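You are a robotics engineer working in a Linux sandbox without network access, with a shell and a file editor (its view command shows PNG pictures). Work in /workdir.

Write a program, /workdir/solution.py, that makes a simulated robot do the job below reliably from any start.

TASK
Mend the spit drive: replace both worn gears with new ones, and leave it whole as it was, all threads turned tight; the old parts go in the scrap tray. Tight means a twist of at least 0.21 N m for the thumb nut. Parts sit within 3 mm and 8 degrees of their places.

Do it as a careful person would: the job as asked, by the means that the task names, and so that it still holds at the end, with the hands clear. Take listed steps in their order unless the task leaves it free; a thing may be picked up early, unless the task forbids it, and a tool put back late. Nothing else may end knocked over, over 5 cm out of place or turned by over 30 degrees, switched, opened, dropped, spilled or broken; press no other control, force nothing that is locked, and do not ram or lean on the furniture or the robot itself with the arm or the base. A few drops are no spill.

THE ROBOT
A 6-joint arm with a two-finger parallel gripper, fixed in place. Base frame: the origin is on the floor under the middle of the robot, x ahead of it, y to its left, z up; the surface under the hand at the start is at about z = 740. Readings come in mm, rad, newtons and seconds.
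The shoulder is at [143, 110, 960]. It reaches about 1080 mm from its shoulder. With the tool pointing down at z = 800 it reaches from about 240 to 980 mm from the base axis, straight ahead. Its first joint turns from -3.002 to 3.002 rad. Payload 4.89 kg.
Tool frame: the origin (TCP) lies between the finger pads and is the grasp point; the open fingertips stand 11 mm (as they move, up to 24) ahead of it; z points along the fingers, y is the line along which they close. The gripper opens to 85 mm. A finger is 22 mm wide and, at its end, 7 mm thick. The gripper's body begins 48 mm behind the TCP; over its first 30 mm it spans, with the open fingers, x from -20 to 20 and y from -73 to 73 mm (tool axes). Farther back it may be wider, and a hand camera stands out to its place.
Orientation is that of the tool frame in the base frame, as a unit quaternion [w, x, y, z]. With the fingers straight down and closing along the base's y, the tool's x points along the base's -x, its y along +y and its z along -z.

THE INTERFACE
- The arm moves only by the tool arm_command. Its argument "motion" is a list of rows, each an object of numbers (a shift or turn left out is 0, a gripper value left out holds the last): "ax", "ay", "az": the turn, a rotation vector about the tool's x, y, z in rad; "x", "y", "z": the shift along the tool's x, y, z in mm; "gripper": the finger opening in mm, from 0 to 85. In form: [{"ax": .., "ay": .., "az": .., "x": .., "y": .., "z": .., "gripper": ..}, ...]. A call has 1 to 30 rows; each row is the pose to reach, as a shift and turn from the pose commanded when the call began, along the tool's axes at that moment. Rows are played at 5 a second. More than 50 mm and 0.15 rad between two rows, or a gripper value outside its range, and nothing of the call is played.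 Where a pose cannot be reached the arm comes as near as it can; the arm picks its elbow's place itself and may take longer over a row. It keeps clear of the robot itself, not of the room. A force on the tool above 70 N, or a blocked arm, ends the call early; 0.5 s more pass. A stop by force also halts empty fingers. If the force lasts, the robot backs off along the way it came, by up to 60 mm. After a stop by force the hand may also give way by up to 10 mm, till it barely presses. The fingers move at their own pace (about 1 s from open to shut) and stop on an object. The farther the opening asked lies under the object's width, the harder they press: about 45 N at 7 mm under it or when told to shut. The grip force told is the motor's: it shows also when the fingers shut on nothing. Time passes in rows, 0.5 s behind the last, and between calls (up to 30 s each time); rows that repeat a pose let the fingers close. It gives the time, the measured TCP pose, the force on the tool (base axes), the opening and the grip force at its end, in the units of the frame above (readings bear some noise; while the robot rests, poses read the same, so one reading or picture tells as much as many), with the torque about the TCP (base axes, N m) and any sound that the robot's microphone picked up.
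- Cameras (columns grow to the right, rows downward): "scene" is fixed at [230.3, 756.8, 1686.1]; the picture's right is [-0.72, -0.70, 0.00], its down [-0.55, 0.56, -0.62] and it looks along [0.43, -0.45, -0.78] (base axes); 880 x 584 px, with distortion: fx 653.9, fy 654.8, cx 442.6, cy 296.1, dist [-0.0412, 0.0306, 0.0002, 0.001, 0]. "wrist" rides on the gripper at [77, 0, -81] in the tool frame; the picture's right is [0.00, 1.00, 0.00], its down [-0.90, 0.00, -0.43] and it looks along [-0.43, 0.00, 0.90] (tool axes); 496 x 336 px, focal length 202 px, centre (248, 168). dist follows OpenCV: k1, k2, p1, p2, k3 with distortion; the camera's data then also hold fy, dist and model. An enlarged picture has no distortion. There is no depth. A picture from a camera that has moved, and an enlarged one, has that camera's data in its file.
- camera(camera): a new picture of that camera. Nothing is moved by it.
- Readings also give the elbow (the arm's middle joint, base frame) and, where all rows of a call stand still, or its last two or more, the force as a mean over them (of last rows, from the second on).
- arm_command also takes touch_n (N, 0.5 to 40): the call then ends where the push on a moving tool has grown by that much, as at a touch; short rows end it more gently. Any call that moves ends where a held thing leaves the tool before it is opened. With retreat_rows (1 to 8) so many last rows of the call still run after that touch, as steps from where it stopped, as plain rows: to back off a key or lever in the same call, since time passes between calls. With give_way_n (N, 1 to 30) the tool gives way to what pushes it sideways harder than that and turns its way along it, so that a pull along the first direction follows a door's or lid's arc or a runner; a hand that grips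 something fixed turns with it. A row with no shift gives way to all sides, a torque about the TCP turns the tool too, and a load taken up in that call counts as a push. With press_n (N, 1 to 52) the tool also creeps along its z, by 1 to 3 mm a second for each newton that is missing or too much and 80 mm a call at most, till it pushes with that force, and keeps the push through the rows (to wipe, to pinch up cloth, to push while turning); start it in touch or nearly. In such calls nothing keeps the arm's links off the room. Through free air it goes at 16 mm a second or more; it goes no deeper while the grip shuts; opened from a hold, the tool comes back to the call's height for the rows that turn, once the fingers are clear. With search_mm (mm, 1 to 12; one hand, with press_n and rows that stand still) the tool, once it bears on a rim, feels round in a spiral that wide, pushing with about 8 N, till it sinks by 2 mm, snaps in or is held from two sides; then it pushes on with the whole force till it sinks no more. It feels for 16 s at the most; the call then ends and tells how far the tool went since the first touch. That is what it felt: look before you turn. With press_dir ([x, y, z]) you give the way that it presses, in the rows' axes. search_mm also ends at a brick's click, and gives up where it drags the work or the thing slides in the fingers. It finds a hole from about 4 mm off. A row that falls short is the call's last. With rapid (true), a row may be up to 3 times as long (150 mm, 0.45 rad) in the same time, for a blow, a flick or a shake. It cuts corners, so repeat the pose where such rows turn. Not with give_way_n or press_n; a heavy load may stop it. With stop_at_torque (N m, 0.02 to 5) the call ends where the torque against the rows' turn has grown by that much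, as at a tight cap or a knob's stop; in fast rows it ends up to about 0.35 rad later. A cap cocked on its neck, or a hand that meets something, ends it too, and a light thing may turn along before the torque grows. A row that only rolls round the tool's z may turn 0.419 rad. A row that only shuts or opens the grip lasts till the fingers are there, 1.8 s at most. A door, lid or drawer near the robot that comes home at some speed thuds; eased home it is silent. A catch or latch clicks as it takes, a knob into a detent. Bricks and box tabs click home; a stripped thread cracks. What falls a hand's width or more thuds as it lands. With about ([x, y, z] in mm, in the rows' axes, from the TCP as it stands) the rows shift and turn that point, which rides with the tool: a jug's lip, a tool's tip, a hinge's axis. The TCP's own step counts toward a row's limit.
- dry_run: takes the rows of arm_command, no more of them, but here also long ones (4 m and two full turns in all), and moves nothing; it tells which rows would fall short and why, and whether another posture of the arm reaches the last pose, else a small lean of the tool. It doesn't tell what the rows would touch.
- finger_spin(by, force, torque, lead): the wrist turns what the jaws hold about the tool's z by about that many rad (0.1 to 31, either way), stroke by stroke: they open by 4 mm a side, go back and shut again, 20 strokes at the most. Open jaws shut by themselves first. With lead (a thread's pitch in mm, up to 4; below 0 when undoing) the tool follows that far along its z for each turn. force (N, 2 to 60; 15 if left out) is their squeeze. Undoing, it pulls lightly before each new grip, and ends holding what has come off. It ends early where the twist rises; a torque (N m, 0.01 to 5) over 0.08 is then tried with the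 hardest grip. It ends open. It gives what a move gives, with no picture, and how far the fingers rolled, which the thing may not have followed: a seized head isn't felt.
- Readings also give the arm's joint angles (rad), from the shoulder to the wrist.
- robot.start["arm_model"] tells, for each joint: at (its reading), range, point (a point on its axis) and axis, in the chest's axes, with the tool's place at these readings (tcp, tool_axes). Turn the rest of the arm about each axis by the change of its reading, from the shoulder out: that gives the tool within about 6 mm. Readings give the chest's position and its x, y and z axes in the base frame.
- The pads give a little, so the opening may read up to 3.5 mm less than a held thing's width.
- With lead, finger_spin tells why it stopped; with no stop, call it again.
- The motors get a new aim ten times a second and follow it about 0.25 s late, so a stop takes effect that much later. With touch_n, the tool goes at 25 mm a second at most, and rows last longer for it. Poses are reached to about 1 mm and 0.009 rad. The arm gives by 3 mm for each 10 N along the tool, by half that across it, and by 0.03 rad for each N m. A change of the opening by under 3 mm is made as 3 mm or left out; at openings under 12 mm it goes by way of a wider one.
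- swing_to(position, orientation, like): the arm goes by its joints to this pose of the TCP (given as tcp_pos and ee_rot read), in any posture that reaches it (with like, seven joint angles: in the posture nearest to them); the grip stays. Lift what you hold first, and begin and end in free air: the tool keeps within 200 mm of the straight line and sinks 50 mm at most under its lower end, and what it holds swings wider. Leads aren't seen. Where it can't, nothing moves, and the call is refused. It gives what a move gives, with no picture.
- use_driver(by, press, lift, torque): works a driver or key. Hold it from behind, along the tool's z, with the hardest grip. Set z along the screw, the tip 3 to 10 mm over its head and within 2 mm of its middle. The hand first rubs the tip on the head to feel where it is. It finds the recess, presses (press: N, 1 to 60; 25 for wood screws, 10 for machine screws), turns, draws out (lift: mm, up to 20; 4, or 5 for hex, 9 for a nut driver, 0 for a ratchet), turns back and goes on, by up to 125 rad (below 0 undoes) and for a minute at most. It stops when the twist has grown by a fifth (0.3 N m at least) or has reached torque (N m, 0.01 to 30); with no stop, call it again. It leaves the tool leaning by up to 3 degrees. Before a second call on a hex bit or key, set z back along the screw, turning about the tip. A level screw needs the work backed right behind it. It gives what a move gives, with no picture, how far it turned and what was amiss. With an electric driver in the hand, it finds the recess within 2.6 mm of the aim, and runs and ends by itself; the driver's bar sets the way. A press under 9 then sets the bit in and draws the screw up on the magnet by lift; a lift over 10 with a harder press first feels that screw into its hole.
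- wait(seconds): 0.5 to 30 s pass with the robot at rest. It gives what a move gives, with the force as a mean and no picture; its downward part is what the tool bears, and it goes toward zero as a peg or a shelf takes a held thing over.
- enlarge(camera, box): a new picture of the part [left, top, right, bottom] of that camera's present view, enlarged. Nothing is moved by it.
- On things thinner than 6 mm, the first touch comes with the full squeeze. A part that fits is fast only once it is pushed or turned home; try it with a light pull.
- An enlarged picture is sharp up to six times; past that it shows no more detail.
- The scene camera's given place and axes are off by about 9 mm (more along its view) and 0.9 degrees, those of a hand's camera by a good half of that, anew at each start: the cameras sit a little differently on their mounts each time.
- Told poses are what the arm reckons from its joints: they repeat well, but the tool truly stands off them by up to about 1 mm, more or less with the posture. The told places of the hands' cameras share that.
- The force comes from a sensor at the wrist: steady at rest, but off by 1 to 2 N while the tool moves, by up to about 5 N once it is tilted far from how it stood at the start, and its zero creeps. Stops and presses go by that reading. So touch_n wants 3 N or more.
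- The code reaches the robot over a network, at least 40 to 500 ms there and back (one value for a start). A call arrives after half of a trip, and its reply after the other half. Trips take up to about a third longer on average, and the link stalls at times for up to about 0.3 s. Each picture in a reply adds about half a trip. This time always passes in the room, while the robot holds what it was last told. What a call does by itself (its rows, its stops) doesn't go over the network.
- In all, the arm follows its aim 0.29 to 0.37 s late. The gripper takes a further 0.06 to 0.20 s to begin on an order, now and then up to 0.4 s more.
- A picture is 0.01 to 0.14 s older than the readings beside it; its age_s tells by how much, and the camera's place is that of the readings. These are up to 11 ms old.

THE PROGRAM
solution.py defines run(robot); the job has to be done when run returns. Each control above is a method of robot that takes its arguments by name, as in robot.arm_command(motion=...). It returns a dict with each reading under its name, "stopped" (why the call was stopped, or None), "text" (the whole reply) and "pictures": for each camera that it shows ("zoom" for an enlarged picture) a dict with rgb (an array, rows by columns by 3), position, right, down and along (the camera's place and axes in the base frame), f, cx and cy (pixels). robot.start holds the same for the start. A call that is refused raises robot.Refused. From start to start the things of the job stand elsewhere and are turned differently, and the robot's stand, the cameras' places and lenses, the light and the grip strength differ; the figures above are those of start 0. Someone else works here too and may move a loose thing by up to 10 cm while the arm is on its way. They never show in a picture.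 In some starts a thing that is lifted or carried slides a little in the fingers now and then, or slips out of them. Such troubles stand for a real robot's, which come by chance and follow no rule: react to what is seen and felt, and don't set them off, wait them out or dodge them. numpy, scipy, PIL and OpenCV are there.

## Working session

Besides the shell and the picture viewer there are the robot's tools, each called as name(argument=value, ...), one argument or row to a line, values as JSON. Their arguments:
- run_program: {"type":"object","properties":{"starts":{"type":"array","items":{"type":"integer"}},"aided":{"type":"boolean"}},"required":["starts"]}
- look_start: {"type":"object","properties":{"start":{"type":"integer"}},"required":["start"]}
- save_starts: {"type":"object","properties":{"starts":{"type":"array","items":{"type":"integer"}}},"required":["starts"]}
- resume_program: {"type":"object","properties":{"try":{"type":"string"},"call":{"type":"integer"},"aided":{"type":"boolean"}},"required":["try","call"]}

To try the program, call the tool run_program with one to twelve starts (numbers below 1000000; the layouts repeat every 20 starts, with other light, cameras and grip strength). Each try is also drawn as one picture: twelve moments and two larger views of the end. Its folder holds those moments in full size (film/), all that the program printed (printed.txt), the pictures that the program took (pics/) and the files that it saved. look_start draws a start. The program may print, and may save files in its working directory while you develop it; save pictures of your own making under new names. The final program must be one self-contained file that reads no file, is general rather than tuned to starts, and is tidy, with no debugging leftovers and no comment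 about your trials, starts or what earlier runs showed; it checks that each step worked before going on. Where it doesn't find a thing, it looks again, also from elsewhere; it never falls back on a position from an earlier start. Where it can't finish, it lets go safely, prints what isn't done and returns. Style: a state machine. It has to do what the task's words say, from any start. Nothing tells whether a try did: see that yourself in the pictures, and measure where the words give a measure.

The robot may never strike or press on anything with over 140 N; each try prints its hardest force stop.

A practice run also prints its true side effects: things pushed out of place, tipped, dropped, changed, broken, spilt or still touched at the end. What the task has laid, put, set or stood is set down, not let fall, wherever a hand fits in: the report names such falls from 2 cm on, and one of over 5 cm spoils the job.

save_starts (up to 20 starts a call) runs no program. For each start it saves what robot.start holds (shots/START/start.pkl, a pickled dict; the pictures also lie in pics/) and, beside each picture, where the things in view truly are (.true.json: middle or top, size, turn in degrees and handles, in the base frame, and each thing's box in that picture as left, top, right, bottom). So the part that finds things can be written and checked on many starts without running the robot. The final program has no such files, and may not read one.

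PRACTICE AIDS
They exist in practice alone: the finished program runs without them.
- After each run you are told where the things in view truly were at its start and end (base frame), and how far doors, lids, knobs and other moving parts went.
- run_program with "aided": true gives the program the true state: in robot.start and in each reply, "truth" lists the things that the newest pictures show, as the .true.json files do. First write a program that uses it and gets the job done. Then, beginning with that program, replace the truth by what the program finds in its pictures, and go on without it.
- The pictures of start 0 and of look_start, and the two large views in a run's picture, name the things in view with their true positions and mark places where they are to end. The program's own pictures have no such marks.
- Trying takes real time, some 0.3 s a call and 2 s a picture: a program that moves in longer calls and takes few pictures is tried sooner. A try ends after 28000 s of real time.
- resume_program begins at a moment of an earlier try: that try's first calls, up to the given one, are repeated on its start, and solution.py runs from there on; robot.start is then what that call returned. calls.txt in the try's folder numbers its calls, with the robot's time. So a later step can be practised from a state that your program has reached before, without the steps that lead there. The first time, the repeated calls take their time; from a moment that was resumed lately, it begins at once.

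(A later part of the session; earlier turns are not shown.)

```bash
cd /workdir && cat src/c_view.py
```

```text
# ---------------------------------------------------------------------------- vision

FLAT = (30, 30, 0, 0, 0, 30)       # how far a fit may move x, y, z and turn about them
UPRIGHT = (30, 30, 30, 0, 0, 30)
FREE = (10, 10, 10, 10, 10, 20)
LOOSE = (20, 20, 20, 25, 25, 25)


@dataclass
class Sighting:
    pose: Pose
    fit: float      # share of the edges in view that the picture bears out
    shown: float    # share of the model's edges that are in view

    def good(self, fit=0.6, shown=0.3):
        return self.fit >= fit and self.shown >= shown

    @property
    def worth(self):
        """What it explains of the picture, less what it claims in vain."""
        return (self.fit - 0.4) * np.sqrt(self.shown)


def sample(image, pixels):
    """The image at pixels (..., 2), zero outside."""
    flat = pixels.reshape(-1, 2).astype(np.float32)
    grid = np.zeros((-(-len(flat) // 1024) * 1024, 2), np.float32)
    grid[:len(flat)] = flat
    values = cv2.remap(image, grid.reshape(-1, 1024, 2), None, cv2.INTER_LINEAR)
    return values.reshape(len(grid), -1)[:len(flat)].reshape(pixels.shape[:-1] + image.shape[2:])


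def some(rows, count):
    return rows[np.random.default_rng(0).permutation(len(rows))[:count]]


def alignment(doubled, along):
    """How well doubled edge directions of a picture agree with a model's, as a mean over its samples."""
    u, v = np.moveaxis(along, -1, 0)
    return (doubled[..., 0] * (u * u - v * v) + doubled[..., 1] * 2 * u * v).mean(axis=-1)


def told_pose(picture):
    axes = np.column_stack([picture["right"], picture["down"], picture["along"]])
    return Pose(picture["position"], Rotation.from_matrix(axes).as_matrix())


class View:
    """A picture with its camera. mount corrects the camera's told pose, in its own axes."""

    def __init__(self, picture, mount=Pose(), wood=None, blinds=()):
        self.told = told_pose(picture)
        self.camera = self.told @ mount
        self.focal = np.array([picture["f"], picture.get("fy", picture["f"])])
        self.centre = np.array([picture["cx"], picture["cy"]]) - 0.5
        self.dist = np.asarray(picture.get("dist", np.zeros(5)), float)
        self.size = np.array(picture["rgb"].shape[1::-1])
        self.blinds = list(blinds)      # bodies that are known to block the view
        self.tool = None                # where the hand was, if the camera rides on it
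        image = cv2.GaussianBlur(picture["rgb"].astype(np.float32), (0, 0), 0.7)
        self.slope_x = cv2.Sobel(image, cv2.CV_32F, 1, 0, scale=1 / 8)
        self.slope_y = cv2.Sobel(image, cv2.CV_32F, 0, 1, scale=1 / 8)
        red, green, blue = np.log(image + 4).transpose(2, 0, 1)
        self.tones = np.dstack([red - blue, red + blue - 2 * green, np.log(image.mean(axis=2) + 4)])
        self.wood = self.usual_wood() if wood is None else wood
        self.colours = self.sort_colours()

    def usual_wood(self):
        """Warmth, hue and lightness of the table top, the largest brown thing in the picture."""
        warmth, hue, light = self.tones.transpose(2, 0, 1)
        brown = (warmth > 0.33) & (warmth < 1.1) & (np.abs(hue) < 0.25) & (light > 4.2)
        return np.median(self.tones[brown], axis=0) if brown.any() else np.array([0.55, 0, 4.8])

    def sort_colours(self):
        warmth, hue, light = self.tones.transpose(2, 0, 1)
        warmth, hue = warmth - self.wood[0], hue - self.wood[1]
        wood = (np.abs(warmth) < 0.22) & (np.abs(hue) < 0.16) & (light > 3.9)
        shaded, lit = sorted((self.wood[2], np.median(light[wood]) if wood.mean() > 0.05 else self.wood[2]))
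        grey = (warmth < -0.22) & (np.abs(hue) < 0.3)
        masks = {"wood": wood, "grey": grey, "white": grey & (light > shaded - 0.2), "red": hue > 0.28,
                 "black": (light < lit - 0.3) & (warmth < -0.1) & (hue < 0.4),
                 "brass": (hue < -0.22) & (warmth > 0),
                 "brown": (warmth > -0.25) & (warmth < 0.45) & (np.abs(hue - 0.05) < 0.25) & (light < lit - 0.25)}
        return {name: mask.astype(np.float32) for name, mask in masks.items()}

    def project(self, points, camera=None):
        local = (camera or self.camera).inverse()(points)
        flat = local[..., :2] / np.maximum(local[..., 2:], 1)
        if self.dist.any():
            k1, k2, p1, p2, k3 = self.dist[:5]
            x, y = np.moveaxis(np.clip(flat, -1.5, 1.5), -1, 0)
            r2 = x * x + y * y
            bend = 1 + r2 * (k1 + r2 * (k2 + r2 * k3))
            flat = np.stack([x * bend + 2 * p1 * x * y + p2 * (r2 + 2 * x * x),
                             y * bend + 2 * p2 * x * y + p1 * (r2 + 2 * y * y)], axis=-1)
        return flat * self.focal + self.centre

    def grain(self, point):
        """Pixels to the millimetre at a point."""
        return self.focal[0] / max(self.camera.inverse()(point)[2], 1)

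    def shows(self, points, margin=3):
        pixels = self.project(points)
        shown = ((pixels > margin) & (pixels < self.size - 1 - margin)).all(axis=1)
        for solid in self.blinds:
            shown &= ~solid.hides(points, self.camera.p)
        return shown

    def has(self, colour, points):
        return sample(self.colours[colour], self.project(points))

    def match(self, model, pose, reach):
        """Pairs the model's visible edge samples with picture edges at most reach pixels off.

        Gives the samples' points, the edges' normals, the pixels found and the number in view.
        """
        edges = model.seen_from(pose.inverse()(self.camera.p))
        edges = edges[self.shows(pose(edges[:, :3]))]
        if not len(edges):
            return np.zeros((0, 3)), np.zeros((0, 2)), np.zeros((0, 2)), 0
        pixels = self.project(pose(edges[:, :3]))
        along = unit(self.project(pose(edges[:, :3] + 0.1 * edges[:, 3:])) - pixels)
        normals = along[:, ::-1] * (1, -1)
        steps = np.arange(-np.ceil(reach) - 1, np.ceil(reach) + 2)
        probes = pixels[:, None] + steps[:, None] * normals[:, None]
        slopes = np.stack([sample(self.slope_x, probes), sample(self.slope_y, probes)], axis=-1)
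        across = np.linalg.norm(np.einsum("nscd,nd->nsc", slopes, normals), axis=-1)
        lengthwise = np.linalg.norm(np.einsum("nscd,nd->nsc", slopes, along), axis=-1)
        before, middle, after = across[:, :-2], across[:, 1:-1], across[:, 2:]
        peak = (middle >= before) & (middle > after) & (middle > 4) & (middle > 1.5 * lengthwise[:, 1:-1])
        worth = peak * middle / (middle + 15) * np.exp(-(steps[1:-1] / reach) ** 2)
        best = (np.arange(len(edges)), worth.argmax(axis=1))
        bend = np.minimum((before - 2 * middle + after)[best], -1e-6)
        offsets = steps[1:-1][best[1]] + 0.5 * (before - after)[best] / bend
        hit = worth[best] > 0
        return edges[hit, :3], normals[hit], (pixels + offsets[:, None] * normals)[hit], len(edges)

    def edge_directions(self, blur):
        """Per pixel, the doubled direction of the edges nearby; shorter where they are faint or mixed."""
        xx, yy, xy = (cv2.GaussianBlur((a * b).sum(axis=2), (0, 0), blur) for a, b in
                      ((self.slope_x,) * 2, (self.slope_y,) * 2, (self.slope_x, self.slope_y)))
        return np.dstack([yy - xx, -2 * xy]) / (xx + yy + 40)[..., None]

    def colour_agreement(self, model, pose, shifts):
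        """How well the model's colours show on it, and its main colour does not show round it."""
        if not model.probes:
            return np.ones(len(shifts))
        on = np.mean([self.has(colour, shifts[:, None] + pose(points)).mean(axis=1) for colour, points in model.probes], axis=0)
        return on - 0.6 * self.has(model.probes[0][0], shifts[:, None] + pose(model.surround)).mean(axis=1)

    def search(self, model, around, span, step, swing=180, keep=3):
        """The likeliest poses on a level grid about a pose, turned by up to swing either way."""
        shifts = disc(span, step)
        if model.probes:
            colour, points = model.probes[0]
            core = around(lifted(ring(9, 6), points[:, 2].mean()))
            shifts = shifts[self.has(colour, shifts[:, None] + core).mean(axis=1) > 0.15]
        if not len(shifts):
            return []
        directions = self.edge_directions(max(0.8, 0.45 * step * self.grain(around.p)))
        edges = some(model.edges, 140)
        swing, notch = min(swing, model.period / 2), np.degrees(1.2 * step / model.radius)
        found = []
        for turn in np.linspace(-swing, swing, 1 + 2 * int(np.ceil(swing / notch))):
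            pose = Pose(around.p, at(yaw=turn).R @ around.R)
            agreement = self.colour_agreement(model, pose, shifts)
            likely = np.argsort(-agreement)[:800]
            likely = likely[agreement[likely] > 0.25]
            if not len(likely):
                continue
            points = shifts[likely, None] + pose(edges[:, :3])
            pixels = self.project(points)
            along = unit(self.project(points + 0.1 * edges[:, 3:] @ pose.R.T) - pixels)
            scores = alignment(sample(directions, pixels), along) + agreement[likely]
            found += [(scores[i], pose, shifts[likely[i]]) for i in np.argsort(-scores)[:40 * keep]]
        best = []
        for _, pose, shift in sorted(found, key=lambda entry: -entry[0]):
            if all(np.linalg.norm(pose.p + shift - other.p) > max(2.5 * step, min(0.2 * span, model.radius)) for other in best):
                best.append(pose.shifted(*shift))
            if len(best) == keep:
                break
        return best

    def search_attitudes(self, model, point, span, keep=24):
        """The likeliest poses, any way up, of a thing whose middle lies within span of the line of sight to a point."""
        step = 1.2 + model.radius / 30
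        facing, distance = turn_between((0, 0, 1), unit(self.camera.p - point)), np.linalg.norm(self.camera.p - point)
        shifts = disc(span, step) @ facing.T
        slides = self.project(point + shifts) - self.project(point)
        directions = self.edge_directions(max(0.8, 0.45 * step * self.grain(point)))
        (colour, probes), found = model.probes[0], []
        tint = cv2.GaussianBlur(self.colours[colour], (0, 0), max(0.8, self.grain(point)))
        spins = [facing @ at(yaw=spin).R for spin in np.arange(0, 360, np.degrees(1.5 * step / model.radius))]
        for way in model.aspects():
            edges = model.seen_from(model.middle + distance * way)
            count, edges, turned = len(edges), some(edges, 90), turn_between(way, (0, 0, 1))
            for spin in spins:
                pose = Pose(point, spin @ turned) @ Pose(-model.middle)
                agreement = sample(tint, slides[:, None] + self.project(pose(probes))).mean(axis=1)
                likely = np.argsort(-agreement)[:150]
                likely = likely[agreement[likely] > 0.3]
                if len(likely):
                    pixels = self.project(pose(edges[:, :3]))
                    along = unit(self.project(pose(edges[:, :3] + 0.1 * edges[:, 3:])) - pixels)
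                    scores = alignment(sample(directions, slides[likely, None] + pixels), along) * np.sqrt(count / 150)
                    scores += 0.3 * agreement[likely]
                    found.append((scores.max(), pose.shifted(*shifts[likely[scores.argmax()]])))
        best = []
        for _, pose in sorted(found, key=lambda entry: -entry[0]):
            if not any(model.alike(pose, other) for other in best):
                best.append(pose)
            if len(best) == keep:
                break
        return best

    def colour_shares(self, model, pose):
        """For each of the model's colours, the share of its places in view that show it."""
        shares = [self.has(colour, pose(points))[self.shows(pose(points))] for colour, points in model.probes]
        return [share.mean() for share in shares if len(share)] or [1]


def refine(views, model, start, freedom=FLAT, reach=2.0):
    """Fits the model's pose to the edges in the views, from a start up to reach mm off."""
    give = np.r_[freedom[:3], np.radians(freedom[3:])]
    free = np.flatnonzero(give)
    total = np.zeros(6)
    for scale in (1, 1, 0.6, 0.6, 0.35, 0.2, 0.2):
        pose = start.nudged(total)
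        rows, errors = [np.diag(1 / give[free])], [-total[free] / give[free]]
        for view in views:
            pixel_reach = max(2.0, scale * reach * view.grain(pose.p))
            points, normals, found, _ = view.match(model, pose, pixel_reach)
            error = ((found - view.project(pose(points))) * normals).sum(axis=1)
            weight = 0.7 / np.sqrt(1 + (error / (0.35 * pixel_reach)) ** 2) ** 2
            slopes = [((view.project(start.nudged(total + 1e-3 * np.eye(6)[k])(points))
                        - view.project(pose(points))) * normals).sum(axis=1) / 1e-3 for k in free]
            rows.append(np.column_stack(slopes) * weight[:, None])
            errors.append(error * weight)
        total[free] += np.linalg.lstsq(np.vstack(rows), np.concatenate(errors), rcond=None)[0]
    return judge(views, model, start.nudged(total))


def judge(views, model, pose, slack=0.3):
    """How well the views bear out the model's edges, to within slack mm."""
    borne_out = in_view = 0
    for view in views:
        pixel_slack = max(0.9, slack * view.grain(pose.p))
        points, normals, found, count = view.match(model, pose, 2 * pixel_slack)
        borne_out += (np.abs(((found - view.project(pose(points))) * normals).sum(axis=1)) < pixel_slack).sum()
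        in_view += count
    return Sighting(pose, borne_out / max(in_view, 1), in_view / len(model.edges) / len(views))


def sightings(view, model, around, span, step, swing=180, freedom=FLAT, keep=3):
    """Fitted poses of the model within span of a pose, with its colours in place; the best first."""
    fitted, fine = [], min(step, 1 + model.radius / 60)
    for pose in view.search(model, around, span, step, swing, keep):
        if step > 1.5 * fine:
            pose, = view.search(model, pose, 1.5 * step, fine, np.degrees(2 * step / model.radius), 1) or [pose]
        fitted.append(refine([view], model, pose, freedom, 1.5 * fine))
    return sorted((seen for seen in fitted if view.colour_shares(model, seen.pose)[0] > 0.55), key=lambda seen: -seen.fit)


def distinct(model, seen, count):
    """The worthiest sightings that differ from one another."""
    best = []
    for one in sorted(seen, key=lambda one: -one.worth):
        if len(best) < count and not any(model.alike(one.pose, other.pose) for other in best):
            best.append(one)
    return best


def fit_anyhow(views, model, guesses, table):
    """The best fit to two views, above the table, of poses that were guessed from the first view alone."""
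    starts = []
    for guess in guesses:
        ray = unit(guess(model.middle) - views[0].camera.p)
        depths = [guess.shifted(*depth * ray) for depth in range(-36, 37, 3)]
        starts += sorted(depths, key=lambda pose: -judge(views[1:], model, pose, 1.2).fit)[:2]
        settled = model.turned(guess, turn_between(guess.R @ model.nearest_rest(guess), (0, 0, 1)))
        starts.append(settled.shifted(*ray * (table - model.lowest(settled)) / ray[2]))
    best, chance = Sighting(guesses[0], 0, 0), np.random.default_rng(0)
    for index in range(len(starts) + 25):
        start = starts[index] if index < len(starts) else model.turned(
            best.pose, Rotation.from_rotvec(chance.normal(0, 3.5 / model.radius, 3)).as_matrix())
        seen = refine(views, model, start, LOOSE, 3)
        if seen.worth > best.worth and model.lowest(seen.pose) > table - 3.5:
            best = seen
    return best


def fit_drive(view, around, span, depths):
    """The best fit of the closed drive near a pose, tried at several depths for a camera that is not yet calibrated."""
    ray = unit(view.camera.p - around.p)
    starts = [pose for depth in depths for pose in view.search(DRIVE, around.shifted(*depth * ray), span, 2.5, 3, keep=2)]
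    return max((refine([view], DRIVE, pose, (20, 20, 20, 2, 2, 3), 3) for pose in starts),
               key=lambda seen: seen.fit, default=Sighting(around, 0, 0))


def sight_drive(view, around, span):
    """The closed drive in a picture from afar, told from its reverse by the shafts' places; or None."""
    for pose in view.search(DRIVE, around, span, 6):
        ways = [fit_drive(view, pose @ at(yaw=turn), 14, range(-20, 21, 10)) for turn in (0, 180)]
        best = max(ways, key=lambda way: way.fit + np.mean(view.colour_shares(DRIVE, way.pose)))
        if best.good(0.55, 0.4) and np.mean(view.colour_shares(DRIVE, best.pose)) > 0.6:
            return best.pose
    return None


def calibrate(views, drive):
    """The wrist camera's mount and the drive's pose that best explain the views; the height is given."""
    fits = [fit_drive(view, drive, 22, range(-16, 17, 4)) for view in views]
    if not all(seen.good(0.5, 0.15) for seen in fits):
        raise Setback("the drive does not show in a close picture")
    poses = [seen.pose for seen in fits]

    def unpack(values):
        return Pose().nudged(values[:6]), drive.nudged(np.r_[values[6:8], 0, 0, 0, values[8]])

    def errors(values):
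        mount, pose = unpack(values)
        return np.concatenate([((found - view.project(pose(points), view.told @ mount)) * normals).sum(axis=1)
                               for view, (points, normals, found, _) in zip(views, matches)])

    values = np.zeros(9)
    for _ in range(3):
        matches = [view.match(DRIVE, pose, 2.5) for view, pose in zip(views, poses)]
        values = least_squares(errors, values, loss="soft_l1", f_scale=0.4, x_scale=[1] * 3 + [0.005] * 3 + [1, 1, 0.005]).x
        mount, pose = unpack(values)
        poses = [pose] * len(views)
        for view in views:
            view.camera = view.told @ mount
    if np.median(np.abs(errors(values))) > 0.7:
        raise Setback("the pictures of the drive do not agree")
    return mount, pose
```

```bash
cd /workdir && cat src/d_arm.py
```

```text
# ---------------------------------------------------------------------------- the arm

DOWN = Pose(R=np.diag([-1.0, 1.0, -1.0]))
CAMERA_SEAT = at(77, 0, -81, pitch=-25.5) @ at(yaw=90)      # the wrist camera in the tool frame
WRIST_PICTURE = np.array([496, 336])


def hand_at(point, yaw, lean=0):
    """The tool pointing down, its camera trailing on the heading yaw, its fingers tipped ahead by lean."""
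    return at(*point, yaw=yaw, pitch=-lean) @ DOWN


def hand_yaw(tool):
    return (tool @ DOWN).yaw


def fingertip(opening):
    """How far the fingertips stand ahead of the TCP."""
    return np.interp(opening, (16, 30, 45, 85), (24.6, 23.8, 21.9, 11.1))


def finger_boxes(opening):
    """Boxes (low corner, high corner) round the fingers and their links, in the tool frame."""
    tip, half = fingertip(opening), opening / 2
    boxes = [((-11.5, half - 0.3, tip - 38), (11.5, half + 8, tip)),
             ((-11.5, half + 5, tip - 45), (11.5, half + 15, tip - 13)),
             ((-19, half + 2, -38), (19, half / 2 + 42, tip - 36)),
             ((-20, half / 2 + 8, -80), (20, 73, -38))]
    return boxes + [((low[0], -high[1], low[2]), (high[0], -low[1], high[2])) for low, high in boxes]


def finger_solids(tool, opening):
    return [prism(rectangle(*np.subtract(high, low)[:2], *np.add(high, low)[:2] / 2), low[2], high[2]).placed(tool)
            for low, high in finger_boxes(opening)]


def hand_points(opening):
    """Points all over the fingers, the camera and the wrist, in the tool frame."""
    points = [lifted(ring(44, 10), z) for z in range(-260, -79, 45)]
    for low, high in finger_boxes(opening) + [((45, -25, -125), (105, 25, -58))]:
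        ticks = [np.linspace(a, b, 2 + int((b - a) / 16)) for a, b in zip(low, high)]
        points.append(np.array(list(itertools.product(*ticks))))
    return np.vstack(points)


class Arm:
    """The robot's moves and readings. It keeps track of the commanded pose, which rows start from."""

    def __init__(self, robot):
        self.robot = robot
        self.facing = 0         # the heading about which the hand turns to either side
        self.read(robot.start)
        self.aim = self.tool
        points = np.array(robot.start["arm_model"]["point"]) + robot.start["chest position"]
        sideways = np.array(robot.start["arm_model"]["axis"][1])
        upper, fore = (np.linalg.norm(np.cross(link, sideways)) for link in np.diff(points[2:5], axis=0))
        tcp = np.array(robot.start["arm_model"]["tcp"]) + robot.start["chest position"]
        self.shoulder, self.span = points[0], upper + fore
        self.offset = (points[5] - points[0]) @ sideways
        self.wrist = np.linalg.norm(np.cross(points[6] - points[5], robot.start["arm_model"]["axis"][6]))
        self.hand = np.linalg.norm(np.cross(tcp - points[5], robot.start["arm_model"]["axis"][5]))

    def read(self, reply):
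        self.tool = Pose(reply["tcp_pos"], Rotation.from_quat(np.roll(reply["ee_rot"], -1)).as_matrix())
        self.width, self.text, self.stopped = reply["grip_width"], reply["text"], reply["stopped"]
        self.swing, self.push = np.degrees(reply["joint angles"][0]), reply["wrist_force"][2]

    def spare_reach(self, tool):
        """By how much the arm could stretch farther than this pose needs."""
        knuckle = tool((0, 0, -self.hand)) - self.shoulder
        out = np.sqrt(max(knuckle[:2] @ knuckle[:2] - self.offset ** 2, 1))
        plane = at(yaw=heading(knuckle) - np.degrees(np.arctan2(self.offset, out))).R
        link = unit(np.cross(tool.R[:, 2], plane[:, 1]))
        return self.span - np.linalg.norm(plane @ (out, 0, knuckle[2]) - self.wrist * link)

    def turn_range(self):
        """The headings that the hand may take: within its last joint's range, the camera off the far side."""
        swing = self.facing + wrap(self.swing - self.facing)
        return max(self.facing - 112.5, swing - 165), min(self.facing + 112.5, swing + 165)

    def between(self, start, end, step):
        """Poses from start to end, the hand turning by way of the side that it faces."""
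        angles = np.array([Rotation.from_matrix((pose @ DOWN).R).as_euler("ZYX", degrees=True) for pose in (start, end)])
        angles[:, 0] = self.facing + wrap(angles[:, 0] - self.facing)
        turn = angles[1] - angles[0]
        count = int(np.ceil(max(np.linalg.norm(end.p - start.p) / step, np.linalg.norm(turn) / 7.5, 1)))
        return [at(*start.p + k / count * (end.p - start.p), *angles[0] + k / count * turn) @ DOWN
                for k in range(1, count + 1)]

    def play(self, rows, end, **options):
        """Sends rows that end at a pose; tells whether they ran through."""
        start = self.aim
        self.read(self.robot.arm_command(motion=rows, **options))
        self.aim = self.tool if self.stopped or "out of reach" in self.text else end
        if "out of reach" in self.text:
            raise Setback("a pose was out of reach")
        if not self.stopped:
            return True
        if "by as much as was asked" in self.stopped:
            way = unit(end.p - start.p)
            self.aim = Pose(start.p + way * ((self.tool.p - start.p) @ way), start.R)
        elif "torque" not in self.stopped:
            raise Setback("the held part slipped out" if "left the tool" in self.stopped else "the arm was blocked")
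        return False

    def follow(self, poses, opening=None, **options):
        for first in range(0, len(poses), 22):
            batch, rows = poses[first:first + 22], []
            for pose in batch:
                shift = self.aim.inverse() @ pose
                values = np.r_[shift.p, Rotation.from_matrix(shift.R).as_rotvec()]
                rows.append(dict(zip(("x", "y", "z", "ax", "ay", "az"), values.tolist())))
                if opening is not None:
                    rows[-1]["gripper"] = float(opening)
            if not self.play(rows, batch[-1], **options):
                return False
        return True

    def move(self, *targets, step=40, opening=None):
        """Goes through free air by way of the targets, and trims the tracked pose by the reading."""
        poses = []
        for start, end in zip((self.aim,) + targets, targets):
            poses += self.between(start, end, step) + [end]
        self.follow(poses, opening)
        error = np.r_[self.tool.p - self.aim.p, Rotation.from_matrix(self.tool.R @ self.aim.R.T).as_rotvec()]
        self.aim = self.aim.nudged(error * (0.8 if np.linalg.norm(error[:3]) > 1.5 else 0.3))

    def feel(self, target, force, slow=0, creep=1.5):
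        """Goes straight to the target, creeping over the last stretch; tells whether it met something."""
        way = target.p - self.aim.p
        near = target.shifted(*-unit(way) * min(slow, np.linalg.norm(way)))
        poses = self.between(self.aim, near, 5) + (self.between(near, target, creep) if slow else [])
        return not self.follow(poses, touch_n=force)

    def grip(self, opening):
        self.play([{"gripper": float(opening)}], self.aim)

    def roll_rows(self, angle, sink, step=23):
        count = int(np.ceil(max(abs(angle) / step, abs(sink) / 0.55, 1)))
        return [{"az": float(np.radians(angle) * k / count), "z": float(sink * k / count)} for k in range(1, count + 1)]

    def roll(self, angle, sink=0, step=23, **options):
        """Turns the tool clockwise about its axis while it sinks; tells whether it ran through."""
        return self.play(self.roll_rows(angle, sink, step), self.aim @ at(z=sink, yaw=angle), **options)

    def regrip(self, yaw, height, opening):
        """Opens the upright hand, rolls it to a heading and height, and shuts it again."""
        angle = wrap(hand_yaw(self.aim) - self.facing) - wrap(yaw - self.facing)
        sink = self.aim.p[2] - height
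        rows = self.roll_rows(angle, sink)
        rows = [{"gripper": float(opening)}] + rows + [rows[-1], dict(rows[-1], gripper=0.0)]
        self.play(rows, self.aim @ at(z=sink, yaw=angle))

    def tighten(self, torque):
        """Turns what is between the fingers clockwise; tells whether the twist rose to the torque."""
        self.read(self.robot.finger_spin(by=1.2, force=25, torque=torque, lead=PITCH))
        self.aim = self.tool
        return "rose to the torque" in self.text


class Eyes:
    """The two cameras, with what has been learnt of their mounts and colours."""

    def __init__(self, robot, arm):
        self.robot, self.arm = robot, arm
        self.mounts = {"wrist": Pose(), "scene": Pose()}
        self.woods = {"wrist": None, "scene": None}
        self.slack = None       # how far the arm's readings lie off the told place of its camera

    def scene(self):
        picture = self.robot.camera(camera="scene")["pictures"]["scene"]
        return View(picture, self.mounts["scene"], self.woods["scene"], finger_solids(self.arm.tool, self.arm.width))

    def wrist(self, point=None, radius=None):
        """A picture from the hand: the whole view, or enlarged to a radius about a point."""
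        box = None if point is None else self.box(point, radius)
        if box is None:
            picture = self.robot.camera(camera="wrist")["pictures"]["wrist"]
        else:
            picture = self.robot.enlarge(camera="wrist", box=box)["pictures"]["zoom"]
        tool = told_pose(picture) @ CAMERA_SEAT.inverse()
        slack = self.arm.tool.p - tool.p
        self.slack = slack if self.slack is None else self.slack + 0.2 * (slack - self.slack)
        tool = tool.shifted(*self.slack)
        view = View(dict(picture, position=picture["position"] + self.slack), self.mounts["wrist"],
                    self.woods["wrist"], finger_solids(tool, self.arm.width))
        view.tool = tool
        return view

    def box(self, point, radius):
        lens = self.robot.start["pictures"]["wrist"]
        local = (self.arm.tool @ CAMERA_SEAT @ self.mounts["wrist"]).inverse()(point)
        half = WRIST_PICTURE / 2 * max(lens["f"] * radius / max(local[2], 1) / (WRIST_PICTURE[1] / 2), 1 / 6)
        if half[1] > 0.45 * WRIST_PICTURE[1]:
            return None
        middle = np.clip(local[:2] / local[2] * lens["f"] + (lens["cx"], lens["cy"]), half, WRIST_PICTURE - half)
        return [int(round(edge)) for edge in np.r_[middle - half, middle + half]]
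```

```bash
cd /workdir && sed -n 1,340p src/e_job.py
```

```text
# ---------------------------------------------------------------------------- the job

class State(Enum):
    FIND_DRIVE = "find the drive"
    MEASURE_DRIVE = "measure the drive"
    TAKE_STOCK = "find the new gears and the tray"
    PULL_CRANK = "pull the crank"
    UNDO_NUT = "undo the thumb nuts"
    LIFT_COVER = "lift the cover"
    SCRAP_GEAR = "put the worn gears in the tray"
    FIT_GEAR = "fit the new gears"
    FIT_COVER = "put the cover back"
    FIT_NUT = "tighten the thumb nuts"
    FIT_CRANK = "push the crank home"
    CHECK = "check the work"
    DONE = "done"


TRIES = 6               # setbacks that one state may meet before the job is given up
TIGHT = 0.45            # N m for the thumb nuts, well over the 0.21 that they need
HOVER = 45              # how far above its grip the hand looks at a part
PLAY = 14               # how much wider than a part the fingers open
LOOKOUTS = ((-230, -150), (170, -150), (-30, -270), (-400, -80), (350, -80), (-80, -30))


class Job:
    def __init__(self, robot):
        self.robot = robot
        self.arm = Arm(robot)
        self.eyes = Eyes(robot, self.arm)
        self.table = TABLE
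        self.drive = None       # the drive's frame
        self.front = None       # the same place, with the robot toward -y
        self.views = []         # pictures of the table as it was found
        self.leaflet = self.tray = self.crank = self.cover = self.held = None
        self.nuts, self.worn, self.new = [], [], []
        self.blocked = []       # places on the table that turned out not to be free

    def run(self):
        state, setbacks = State.FIND_DRIVE, 0
        while state is not State.DONE:
            try:
                state, setbacks = getattr(self, state.name.lower())(), 0
            except (Setback, self.robot.Refused) as why:
                print(f"Setback while trying to {state.value}: {why}")
                self.recover()
                setbacks += 1
                if setbacks >= TRIES:
                    break
        self.stand_back()
        undone = [part.name for part in self.parts() if not part.done]
        print("The spit drive is mended." if state is State.DONE else
              f"Not done: could not {state.value}. Not in its final place: {', '.join(undone) or 'everything'}.")

    # ------------------------------------------------------------------ states

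    def find_drive(self):
        ahead = at(*self.arm.shoulder[:2], self.table) @ at(450)
        for bearing in (None, -40, 0, 40):
            if bearing is not None:
                self.arm.move(hand_at((at(*self.arm.shoulder[:2], yaw=bearing))((450, 0, self.table + 340)), bearing))
            self.views = [self.eyes.scene()]
            drive = sight_drive(self.views[0], ahead, 1000) or sight_drive(self.eyes.wrist(), ahead, 1000)
            if drive:
                self.set_drive(drive)
                return State.MEASURE_DRIVE
        raise Setback("no picture shows it")

    def measure_drive(self):
        """Calibrates both cameras on the drive, and the table's height by a touch on the cover."""
        overviews = [self.overview(*place) for place in LOOKOUTS[:2]]
        self.eyes.woods["wrist"] = overviews[0].wood
        drive = sight_drive(overviews[1], self.drive, 60) or sight_drive(overviews[0], self.drive, 60)
        if drive is None:
            raise Setback("the hand's camera does not show it")
        self.set_drive(drive)
        scene, close = self.eyes.scene(), []
        for turn in (80, -80, 0):
            self.arm.move(hand_at(self.drive((SPITS[1], 0, 140)), self.arm.facing + turn))
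            close.append(self.eyes.wrist(self.drive((SPITS[1], 0, 45)), 95))
        touch = hand_at(self.drive((PINS[1], 0, NUT_SEAT + fingertip(0))), self.arm.facing)
        self.arm.move(touch.shifted(z=60), touch.shifted(z=14), opening=0)
        if not self.arm.feel(touch.shifted(z=-12), 4, slow=26):
            raise Setback("the fingers did not meet the cover")
        self.table += self.arm.tool.p[2] - touch.p[2]
        self.arm.move(touch.shifted(z=90))
        self.eyes.mounts["wrist"], drive = calibrate(close + overviews, self.drive.at_height(self.table))
        self.set_drive(drive)
        self.align_scene(self.views + [scene])
        self.views += [scene] + overviews
        return State.TAKE_STOCK

    def take_stock(self):
        for place in LOOKOUTS[2:] + (None,):
            self.leaflet = self.leaflet or self.sight_leaflet()
            gears, trays = self.on_table(self.views, NEW_GEAR, 3, 0.5), self.on_table(self.views, TRAY, 5, 0.55)
            if place is None or (len(gears) >= 2 and trays and self.leaflet):
                break
            self.views += [self.overview(*place), self.eyes.scene()]
        if len(gears) < 2 or not trays:
            raise Setback("they do not all show in the pictures")

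        def fitted(name, model, x, z, yaw=0):
            return Part(name, model, self.drive @ at(x, 0, z, yaw), seat=self.drive @ at(x, 0, z, yaw))

        self.tray = Part("tray", TRAY, trays[0])
        self.new = [Part("new gear", NEW_GEAR, pose, off=True) for pose in gears[:2]]
        self.new.sort(key=lambda gear: apart(gear.pose, self.drive))
        self.worn = [fitted("worn gear", WORN_GEAR, x, GEAR_SEAT, 15) for x in PINS]
        self.nuts = [fitted("thumb nut", NUT, x, NUT_SEAT) for x in STUDS]
        self.cover = fitted("cover", COVER, 0, COVER_SEAT)
        self.crank = fitted("crank", CRANK, CRANK_SHAFT, CRANK_SEAT)
        for view in self.views:
            seen = sightings(view, CRANK, self.crank.pose, 3, 1.5, keep=1)
            if view.tool and seen and seen[0].good(0.4):
                self.crank.pose = self.crank.seat = at(*self.crank.seat.p, seen[0].pose.yaw)
        return State.PULL_CRANK

    def pull_crank(self):
        crank = self.crank
        self.locate(crank)
        if self.over_drive(crank):
            if not crank.off:
                crank.seat = at(*crank.seat.p, crank.pose.yaw)
            self.grasp(crank)
            crank.off = True
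            self.arm.follow(self.arm.between(self.arm.aim, self.arm.aim.shifted(z=45), 6))
            self.confirm_hold(crank)
            self.park(crank)
        return State.UNDO_NUT

    def undo_nut(self):
        nut = next(nut for nut in self.nuts if not nut.aside)
        self.locate(nut)
        if self.over_drive(nut):
            if not nut.off:
                nut.seat = nut.pose
            self.unscrew(nut)
            self.lift(nut, 28)
            self.park(nut)
        nut.aside = True
        return State.LIFT_COVER if all(nut.aside for nut in self.nuts) else State.UNDO_NUT

    def lift_cover(self):
        self.locate(self.cover)
        if self.over_drive(self.cover):
            self.grasp(self.cover)
            self.lift(self.cover, 40)
            self.park(self.cover)
        return State.SCRAP_GEAR

    def scrap_gear(self):
        gear = next(gear for gear in self.worn if not gear.done)
        self.locate(gear)
        if not self.in_tray(gear):
            square = None
            if not gear.off:
                gear.seat = gear.pose
                square = self.arm.facing + wrap(gear.pose.yaw - self.drive.yaw - 15, 30) - 7.5
            self.grasp(gear, square)
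            self.lift(gear, 66 if self.over_drive(gear) else 30)
            self.put_in_tray(gear)
        gear.done = True
        if all(gear.done for gear in self.new):
            return State.CHECK
        return State.FIT_GEAR

    def fit_gear(self):
        gear, pin = next((new, worn.seat) for new, worn in zip(self.new, self.worn) if not new.done)
        gear.seat = pin
        phase = self.meshing_phase(pin)
        self.locate(gear)
        if not self.seated(gear):
            self.fetch(gear)
            self.insert(gear, at(*pin.p, phase), 58, force=12)
            self.let_go(gear)
            self.confirm_seated(gear)
        gear.done = True
        return State.FIT_COVER if all(gear.done for gear in self.new) else State.SCRAP_GEAR

    def fit_cover(self):
        cover = self.cover
        self.locate(cover)
        if not self.seated(cover):
            self.fetch(cover)
            self.insert(cover, cover.seat, 40, force=12)
            self.let_go(cover)
            self.confirm_seated(cover)
        cover.done = True
        return State.FIT_NUT

    def fit_nut(self):
        nut = next(nut for nut in self.nuts if not nut.done)
        self.locate(nut)
        if apart(nut.pose, nut.seat) > 2:
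            self.fetch(nut)
            self.insert(nut, nut.seat.shifted(z=THREAD_START - NUT_SEAT), 28, force=8, short=4)
            nut.pose, self.held = nut.seat, None
        self.screw_on(nut)
        self.confirm_seated(nut)
        nut.done = True
        return State.FIT_CRANK if all(nut.done for nut in self.nuts) else State.FIT_NUT

    def fit_crank(self):
        crank = self.crank
        self.locate(crank)
        if apart(crank.pose, crank.seat) > 8:
            self.fetch(crank)
            self.insert(crank, crank.seat, 30, force=12, short=4)
            self.let_go(crank)
        self.press_home(crank)
        self.confirm_seated(crank)
        crank.done = True
        return State.CHECK

    def check(self):
        self.sight_tray()
        for gear in self.worn:
            gear.done = self.in_tray(gear) and self.inspect(gear, 20)
        return State.DONE if all(gear.done for gear in self.worn) else State.SCRAP_GEAR

    # ------------------------------------------------------------------ what is where

    def set_drive(self, drive):
        self.drive = drive.level().at_height(self.table)
        behind = self.drive.inverse()(self.arm.shoulder)[1] > 0
        self.front = self.drive @ at(yaw=180 * behind)
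        self.arm.facing = wrap(self.front.yaw + 90)

    def parts(self):
        return [part for part in [self.crank, self.cover] + self.nuts + self.worn + self.new if part]

    def obstacles(self, but=None):
        solids = [solid.placed(self.drive) for solid in DRIVE_BULK]
        solids += [solid.placed(self.leaflet) for solid in LEAFLET_BULK if self.leaflet]
        solids += [solid.placed(self.tray.pose) for solid in TRAY_BULK if self.tray]
        for part in self.parts():
            if part is not but and part is not self.held and not part.lost:
                bulk = GEAR_BULK if part in self.new + self.worn else part.model.solids
                solids += [solid.placed(part.pose) for solid in bulk]
        return solids

    def over_drive(self, part):
        x, y, z = self.drive.inverse()(part.pose.p)
        return abs(x) < 180 and abs(y) < 50 and z > 4

    def in_tray(self, part):
        x, y, z = self.tray.pose.inverse()(part.pose.p)
        return abs(x) < 50 and abs(y) < 35 and z < 20

    def seated(self, part):
        return apart(part.pose, part.seat) < 2.5 and abs(part.pose.p[2] - part.seat.p[2]) < 1.8 and part.pose.tilt < 5

    # ------------------------------------------------------------------ looking

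    def overview(self, x, y):
        tool = self.within_reach(hand_at(self.front((x, y, 285)), self.arm.facing))
        height = max(self.arm.aim.p[2], tool.p[2])
        self.arm.move(self.arm.aim.at_height(height), tool, opening=85)
        return self.eyes.wrist()

    def within_reach(self, tool):
        """The pose, drawn toward the robot until the arm reaches it with ease."""
        while self.arm.spare_reach(tool) < 15:
            tool = tool.shifted(*10 * unit(self.arm.shoulder - tool.p)[:2])
        return tool

    def align_scene(self, views):
        """Corrects the scene camera's pose so that it sees the drive where it is."""
        seen = next(filter(None, (sight_drive(view, self.drive, 60) for view in views)), self.drive)
        self.eyes.mounts["scene"] = views[0].told.inverse() @ self.drive @ seen.inverse() @ views[0].told
        self.eyes.woods["scene"] = views[0].wood
        for view in views:
            view.camera = view.told @ self.eyes.mounts["scene"]

    def sight_leaflet(self):
        starts = [seen.pose.at_height(self.table) for view in self.views[-3:]
                  for seen in sightings(view, LEAFLET, self.front @ at(y=220), 350, 10, 25, UPRIGHT, keep=2)]
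        best = max((refine(self.views, LEAFLET, pose, FLAT, 8) for pose in starts), key=lambda seen: seen.fit, default=None)
        return best.pose if best and best.good(0.3, 0.2) else None

    def on_table(self, views, model, step, fit, around=None, span=620):
        """The poses in which the views show such a thing standing on the table, the surest first."""
        found = []
        for view in views:
            for seen in sightings(view, model, around or self.front, span, step, keep=4):
                amid_wood = view.has("wood", seen.pose(model.surround)).mean()
                if seen.good(fit, 0.5) and amid_wood > 0.25 and self.arm.spare_reach(hand_at(seen.pose.p, 0)) > -250:
                    found.append((seen.fit * seen.shown + 0.3 * amid_wood + 0.3 * bool(view.tool), seen.pose))
        poses = []
        for _, pose in sorted(found, key=lambda entry: -entry[0]):
            if all(apart(pose, other) > 1.5 * model.radius for other in poses):
                poses.append(pose)
        return poses

    def inspect(self, part, span=12, freedom=None):
        """Takes a close picture of a part from where the hand is; tells whether it shows there."""
        model = part.model
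        view = self.eyes.wrist(part.pose(model.middle), 1.15 * model.radius + span)
        freedom = freedom or ((30, 30, 1, 4, 4, 30) if model is CRANK else FLAT)
        seen = sightings(view, model, part.pose, span, 1 + model.radius / 60, 6 if model is COVER else 25, freedom, keep=2)
        if not seen or not seen[0].good(0.45):
            return False
        part.pose = seen[0].pose
        return True

    def locate(self, part):
        """Brings the open hand over a part and measures its pose, hunting for it if need be."""
        for attempt in range(5):
            if part.lost:
                self.hunt(part, far=attempt > 2)
            self.travel(self.plan_grip(part).shifted(z=HOVER), part.model.width + PLAY)
            before = part.pose
            part.lost = not self.inspect(part, freedom=FREE if part.lost else None)
            if not part.lost and apart(before, part.pose) < 8:
                return
        raise Setback(f"the {part.name} does not stay in view")

    def hunt(self, part, far):
        """Looks for a part round its last place, then all over the table."""
        twins = [other for other in self.parts() if other is not part and other.model is part.model and not other.lost]
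        for place in ((None,) + LOOKOUTS)[far:]:
            if place is None:
                self.travel(self.within_reach(hand_at(part.pose.at_height(self.table + 190).p, self.arm.facing)), 85)
                views, span = [self.eyes.wrist()], 170
            else:
                self.travel(self.within_reach(hand_at(self.front((*place, 285)), self.arm.facing)), 85)
                views, span = [self.eyes.wrist(), self.eyes.scene()], 500
            poses = self.on_table(views, part.model, 3, 0.5, self.resting(part, part.pose), span)
            for rise in (8, 18, 28, 38, 48):
                seen = sightings(views[0], part.model, part.pose.level().at_height(self.table + rise), 70, 3, freedom=FREE)
                poses += [one.pose for one in seen if one.good(0.55)]
            for pose in poses:
                if all(apart(pose, twin.pose) > 15 for twin in twins):
                    part.pose = pose
                    return
        raise Setback(f"the {part.name} is nowhere to be seen")

    def sight_tray(self):
```

```bash
cd /workdir && sed -n 340,660p src/e_job.py
```

```text
    def sight_tray(self):
        for height in (150, 280):
            over = self.tray.pose.at_height(self.table + height)
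            self.travel(self.within_reach(hand_at(over.p, self.arm.facing)))
            poses = self.on_table([self.eyes.wrist()], TRAY, 4, 0.5, self.tray.pose, 170)
            if poses:
                carried = at(*poses[0].p, self.tray.pose.yaw + wrap(poses[0].yaw - self.tray.pose.yaw, 180))
                for gear in self.worn:
                    if gear is not self.held and self.in_tray(gear):
                        gear.pose = carried @ self.tray.pose.inverse() @ gear.pose
                self.tray.pose = carried
                return
        raise Setback("the tray does not show")

    def sight_held(self, part):
        """Measures how a part sits in the fingers."""
        model = part.model
        view = self.eyes.wrist((self.arm.tool @ part.grip)(model.middle), 1.15 * model.radius + 6)
        seen = sightings(view, model, view.tool @ part.grip, 4, 1, 3 if model is COVER else 15, FREE, keep=2)
        if not seen or not seen[0].good(0.5, 0.15):
            raise Setback(f"the {part.name} has shifted in the fingers")
        part.grip = view.tool.inverse() @ seen[0].pose

    def confirm_seated(self, part):
        part.pose = part.seat
        if not (self.inspect(part, 6, (10, 10, 10, 5, 5, 30)) and self.seated(part)):
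            raise Setback(f"the {part.name} does not sit in its place")

    def meshing_phase(self, pin):
        """The heading of an idler's teeth that suits both spit gears next to a pin; turns one if they differ."""
        along = self.drive.inverse()(pin.p)[0]
        for _ in range(3):
            self.travel(hand_at(pin.at_height(self.table + 110).p, self.arm.facing), 45)
            view, spits = self.eyes.wrist(pin.p, 52), []
            for x in sorted(SPITS, key=lambda x: abs(x - along))[:2]:
                seen = sightings(view, SPIT_GEAR, self.drive @ at(x, 0, GEAR_SEAT), 2, 1, keep=1)
                if not seen or not seen[0].good(0.5):
                    raise Setback("a spit gear does not show")
                spits.append(seen[0].pose)
            spits.sort(key=lambda spit: -abs(wrap(spit.yaw - self.drive.yaw, 22.5)))
            phases = [15 - wrap(spit.yaw - self.drive.yaw, 22.5) * 16 / 12 for spit in spits]
            mismatch = wrap(phases[0] - phases[1], 30)
            if abs(mismatch) < 6:
                return self.drive.yaw + phases[1] + mismatch / 2
            self.turn_spit(spits[0], mismatch * 12 / 16)
        raise Setback("the spit gears' teeth do not line up")

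    # ------------------------------------------------------------------ moving

    def travel(self, target, opening=None):
        """Takes the hand, and what it holds, to a pose by the lowest way that is clear."""
        arm, solids = self.arm, self.obstacles()
        points = hand_points(max(arm.width, opening or 0))
        if self.held:
            points = np.vstack([points, self.held.grip(self.held.model.surface)])
        need = min(10, clearance(arm.aim(points), solids) - 1, clearance(target(points), solids) - 1)

        def room(route):
            poses = [pose for leg in zip((arm.aim,) + route, route) for pose in arm.between(*leg, 25)]
            return min(clearance(np.vstack([pose(points) for pose in poses]), solids),
                       min(arm.spare_reach(pose) for pose in poses) + 8)

        heights = max(arm.aim.p[2], target.p[2]) + np.array([0, 20, 45, 80, 130])
        detour = hand_at(self.front((0, -120, 0)), arm.facing)
        routes = [(target,)] + [(arm.aim.at_height(z), target.at_height(z), target) for z in heights]
        routes += [(arm.aim.at_height(z), detour.at_height(z), target.at_height(z), target) for z in heights]
        arm.move(*next((route for route in routes if room(route) >= need), None) or max(routes, key=room), opening=opening)
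        if self.held:
            self.confirm_hold(self.held)

    def plan_grip(self, part, yaw=None):
        """The tool's pose for gripping a part: clear of its neighbours, leaning only to gain reach."""
        model, facing = part.model, self.arm.facing
        opening = model.width + PLAY

        def tool_at(yaw, lean):
            slant = np.sin(np.radians(lean))
            tips = part.pose @ at(*model.grip, yaw - part.pose.yaw) @ at(11 * slant, 0, 11 * slant)
            return tips @ hand_at((0, 0, 0), 0, lean) @ at(z=-fingertip(model.width))

        if not model.round:
            return tool_at(facing + wrap(part.pose.yaw + 90 - facing, 180), 0)
        if yaw is not None or self.over_drive(part):
            return tool_at(facing if yaw is None else yaw, 0)
        solids, points = self.obstacles(part), hand_points(opening)

        def cost(option):
            tools = [tool_at(*option).shifted(z=z) for z in (0, 20, HOVER)]
            room = clearance(np.vstack([tool(points) for tool in tools]), solids)
            spare = min(self.arm.spare_reach(tool) for tool in tools)
            return 20 * max(0, 12 - room) + 30 * max(0, 10 - spare) + option[1] + abs(option[0] - facing) / 10

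        if cost((facing, 0)) == 0:
            return tool_at(facing, 0)
        return tool_at(*min(itertools.product(facing + np.arange(-90, 91, 15), range(0, 43, 6)), key=cost))

    def grasp(self, part, yaw=None):
        tool = self.plan_grip(part, yaw)
        axis = part.pose.R[:, 2]
        self.arm.move(tool.shifted(*HOVER * axis), tool.shifted(*24 * axis), step=15)
        if self.arm.feel(tool, 6):
            raise Setback(f"the fingers met something over the {part.name}")
        self.arm.grip(0)
        part.grip = self.arm.aim.inverse() @ part.pose
        self.confirm_hold(part)

    def confirm_hold(self, part):
        self.held = part
        if abs(self.arm.width - part.model.width) > 3:
            raise Setback(f"the {part.name} is not in the fingers")

    def lift(self, part, height):
        part.off = True
        if self.arm.feel(self.arm.aim.shifted(z=height), 20):
            raise Setback(f"the {part.name} is caught")
        self.confirm_hold(part)

    def fetch(self, part):
        """Picks up a located part with an upright grip; a far one is first set down nearer."""
        for _ in range(2):
            self.grasp(part)
            self.lift(part, 66 if self.over_drive(part) else 25)
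            if (part.grip.inverse() @ DOWN).tilt < 3:
                return
            self.park(part)
            self.locate(part)
        raise Setback(f"the {part.name} cannot be gripped upright")

    def resting(self, part, pose):
        """How a part rests on the table at a pose's place and heading."""
        level = pose.level().at_height(self.table)
        return level @ at(z=3.3, roll=CRANK_REST) if part.model is CRANK else level

    def free_spot(self, part, grip, taken=()):
        """The nearest pose on bare table for a part held so, with room for the hand and to grip the others."""
        solids = self.obstacles(part) + self.blocked + list(taken)
        gears = [solid.placed(gear.pose) for gear in self.new if gear is not part for solid in GEAR_BULK]
        hand, model = hand_points(part.model.width + PLAY), part.model
        start, tool = self.front.inverse()(part.pose.p), part.pose @ grip.inverse()
        squared = self.arm.facing - hand_yaw(tool) if model.round else 0
        places = itertools.product(range(-380, 381, 20), range(-330, -60, 20), (0, -25, 25, -55, 55))
        places = sorted(places, key=lambda place: np.hypot(*place[:2] - start[:2]) + 4 * abs(place[2]))
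        for margin in (35, 15):
            for x, y, turn in places:
                pose = self.resting(part, at(*self.front((x, y, 0)), part.pose.yaw + squared + turn))
                if (clearance(pose(model.surface), solids) > margin and clearance(pose(model.surface), gears) > 1.5 * margin
                        and self.arm.spare_reach(hand_at(pose((*model.grip[:2], 100)), 0)) > 40
                        and clearance((pose @ grip.inverse())(hand), solids) > 10 and self.bare(pose, model)):
                    return pose
        raise Setback(f"there is no room to set the {part.name} down")

    def bare(self, pose, model):
        points = lifted(pose(np.vstack([model.surface, model.surround]))[:, :2], self.table)
        return np.max([view.has("wood", points) for view in self.views], axis=0).mean() > 0.97

    def park(self, part):
        """Sets the held part down on the table, keeping a place free for the cover."""
        part.pose, taken = self.arm.aim @ part.grip, []
        if not self.cover.off:
            place = self.free_spot(self.cover, self.plan_grip(self.cover).inverse() @ self.cover.pose)
            taken = [solid.placed(place) for solid in COVER.solids]
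        for _ in range(3):
            pose = self.free_spot(part, part.grip, taken)
            if self.set_down(part, pose):
                return
            self.blocked.append(prism(ring(20, 8), 0, 20).placed(pose))
        raise Setback(f"things are in the way of the {part.name}")

    def put_in_tray(self, gear):
        self.sight_tray()
        others = [other for other in self.worn if other is not gear and self.in_tray(other)]
        places = [self.tray.pose @ at(x, 0, TRAY_FLOOR) for x in (-27, 27)]
        place = max(places, key=lambda place: min((apart(place, other.pose) for other in others), default=-apart(place, self.drive)))
        if not self.set_down(gear, at(*place.p, (self.arm.aim @ gear.grip).yaw)):
            raise Setback("something is in the way in the tray")
        self.sight_tray()
        if not (self.inspect(gear) and self.in_tray(gear)):
            raise Setback("the worn gear does not lie in the tray")

    def set_down(self, part, pose):
        """Lowers the held part until it stands and lets go; tells whether the way down was free."""
        tool = pose @ part.grip.inverse()
        self.travel(tool.shifted(z=40))
        self.arm.feel(tool.shifted(z=-8), 4, slow=13)
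        if self.arm.tool.p[2] > tool.p[2] + 9:
            self.arm.move(tool.shifted(z=50))
            return False
        self.let_go(part)
        part.pose = pose
        return True

    def let_go(self, part):
        part.pose, self.held = self.arm.aim @ part.grip, None
        self.arm.grip(part.model.width + PLAY)
        self.arm.move(self.arm.aim.shifted(*HOVER * part.pose.R[:, 2]), step=15)

    def insert(self, part, goal, height, force, short=1.5):
        """Lowers the held part onto its pins from a height, trying about if it stops short of the goal."""
        def tool_for(pose):
            tool = pose @ part.grip.inverse()
            if not part.model.round:
                return tool
            off_square = wrap(hand_yaw(tool) - self.arm.facing)
            return pose @ at(yaw=wrap(off_square, part.model.period) - off_square) @ part.grip.inverse()

        self.travel(tool_for(goal).shifted(z=height + 8))
        self.sight_held(part)
        self.arm.move(tool_for(goal).shifted(z=height), tool_for(goal).shifted(z=26 if part is self.cover else 18), step=10)
        for x, y, turn in ((0, 0, 0), (0, 0, 4), (0, 0, -4), (1.2, 0, 0), (-1.2, 0, 0), (0, 1.2, 0), (0, -1.2, 0)):
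            if turn and part.model is not NEW_GEAR:
                continue
            tool = tool_for(goal) @ part.grip @ at(x, y, 0, turn) @ part.grip.inverse()
            if x or y or turn:
                self.arm.move(tool.at_height(self.arm.aim.p[2] + 4), step=5)
            self.arm.feel(tool.shifted(z=-1.2), force, slow=30, creep=2)
            self.confirm_hold(part)
            if self.arm.tool.p[2] < tool.p[2] + short:
                return
        self.arm.move(tool_for(goal).shifted(z=height + 8), step=10)
        raise Setback(f"the {part.name} does not go down to its place")

    def turn_spit(self, spit, angle):
        """Turns a spit gear anticlockwise by its shaft."""
        shaft = Part("spit gear", SPIT_GEAR, spit)
        self.grasp(shaft, self.arm.facing)
        self.held = None
        self.arm.roll(-angle, step=3)
        self.let_go(shaft)

    def nut_grip(self, nut, rise):
        """Where the TCP holds a nut that stands so far above its seat."""
        return nut.seat.p + (0, 0, rise + NUT.grip[2] + fingertip(NUT.width))

    def stroke_from(self, nut, yaw, rise):
        self.arm.regrip(yaw, self.nut_grip(nut, rise)[2], NUT.width + 9)
        if abs(self.arm.width - NUT.width) > 3:
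            raise Setback("the thumb nut is not in the fingers")

    def straddle(self, nut):
        """Brings the open fingers round a nut on its stud, centred on the stud."""
        tool = hand_at(self.nut_grip(nut, 3), hand_yaw(self.arm.aim))
        self.arm.grip(NUT.width + PLAY)
        self.arm.move(tool.at_height(max(self.arm.aim.p[2], tool.p[2])), step=15)
        if self.arm.feel(tool, 6):
            raise Setback("the fingers met something over the thumb nut")

    def unscrew(self, nut):
        """Turns a nut back stroke by stroke until a light pull lifts it; ends holding it."""
        self.straddle(nut)
        low, high = self.arm.turn_range()
        turns = 0
        while turns < 14:
            rise = min(turns * PITCH, THREAD_START - NUT_SEAT)
            self.stroke_from(nut, low, rise)
            self.arm.roll(low - high, (low - high) / 360 * PITCH - 0.3)
            turns += (high - low) / 360
            nut.grip = self.arm.aim.inverse() @ nut.seat.shifted(z=min(turns * PITCH, THREAD_START - NUT_SEAT))
            if turns > 5 and not self.arm.feel(self.arm.aim.shifted(z=5), 5, slow=5, creep=1):
                return self.confirm_hold(nut)
        raise Setback("the thumb nut does not come off")

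    def screw_on(self, nut):
        """Runs a nut down stroke by stroke, then tightens it."""
        self.straddle(nut)
        low, high = self.arm.turn_range()
        for stroke in range(22):
            self.stroke_from(nut, high, 2)
            step = 23 if (stroke + 1) * (high - low) < 5.7 * 360 else 12
            if self.arm.roll(high - low, (high - low) / 360 * PITCH + 0.7, step, stop_at_torque=0.12):
                continue
            self.stroke_from(nut, self.arm.facing + 30 + wrap(hand_yaw(self.arm.aim) - self.arm.facing - 30, 45), 1)
            tight = self.arm.tighten(TIGHT)
            self.arm.grip(NUT.width + PLAY)
            if tight:
                return self.arm.move(hand_at(self.nut_grip(nut, HOVER), hand_yaw(self.arm.aim)), step=15)
            self.straddle(nut)
        raise Setback("the thumb nut does not get tight")

    def press_home(self, crank):
        """Pushes on the crank's hub with shut fingers, harder each time, until it snaps in."""
        home = hand_at(crank.seat((0, 0, 18 + fingertip(0))), hand_yaw(self.plan_grip(crank)))
        self.arm.move(home.shifted(z=30), step=15)
        self.arm.grip(0)
        self.arm.move(home.shifted(z=10), step=10)
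        for depth in range(6, 27, 4):
            self.arm.follow(self.arm.between(self.arm.aim, home.shifted(z=-depth), 1.5))
            if "snap" in self.arm.text or self.arm.push > 48:
                break
        self.arm.move(home.shifted(z=35), step=10)
        self.arm.grip(CRANK.width + PLAY)

    # ------------------------------------------------------------------ getting out of trouble

    def recover(self):
        """Empties the hand safely and lifts it clear."""
        for _ in range(3):
            try:
                part = self.held
                if part and abs(self.arm.width - part.model.width) <= 3 and not self.arm.feel(self.arm.aim.shifted(z=20), 15):
                    self.park(part)
                elif part:
                    part.pose, part.lost, self.held = self.arm.aim @ part.grip, True, None
                self.arm.grip(max(self.arm.width + 10, 30) if self.arm.width < 70 else 85)
                self.arm.move(self.arm.aim.at_height(max(self.arm.aim.p[2], self.table + 130)), step=15)
                return
            except (Setback, self.robot.Refused):
                continue

    def stand_back(self):
        if self.front:
            try:
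                self.travel(self.within_reach(hand_at(self.front((0, -200, 260)), self.arm.facing)))
            except (Setback, self.robot.Refused) as why:
                print(f"Could not stand back: {why}")


def run(robot):
    Job(robot).run()
```

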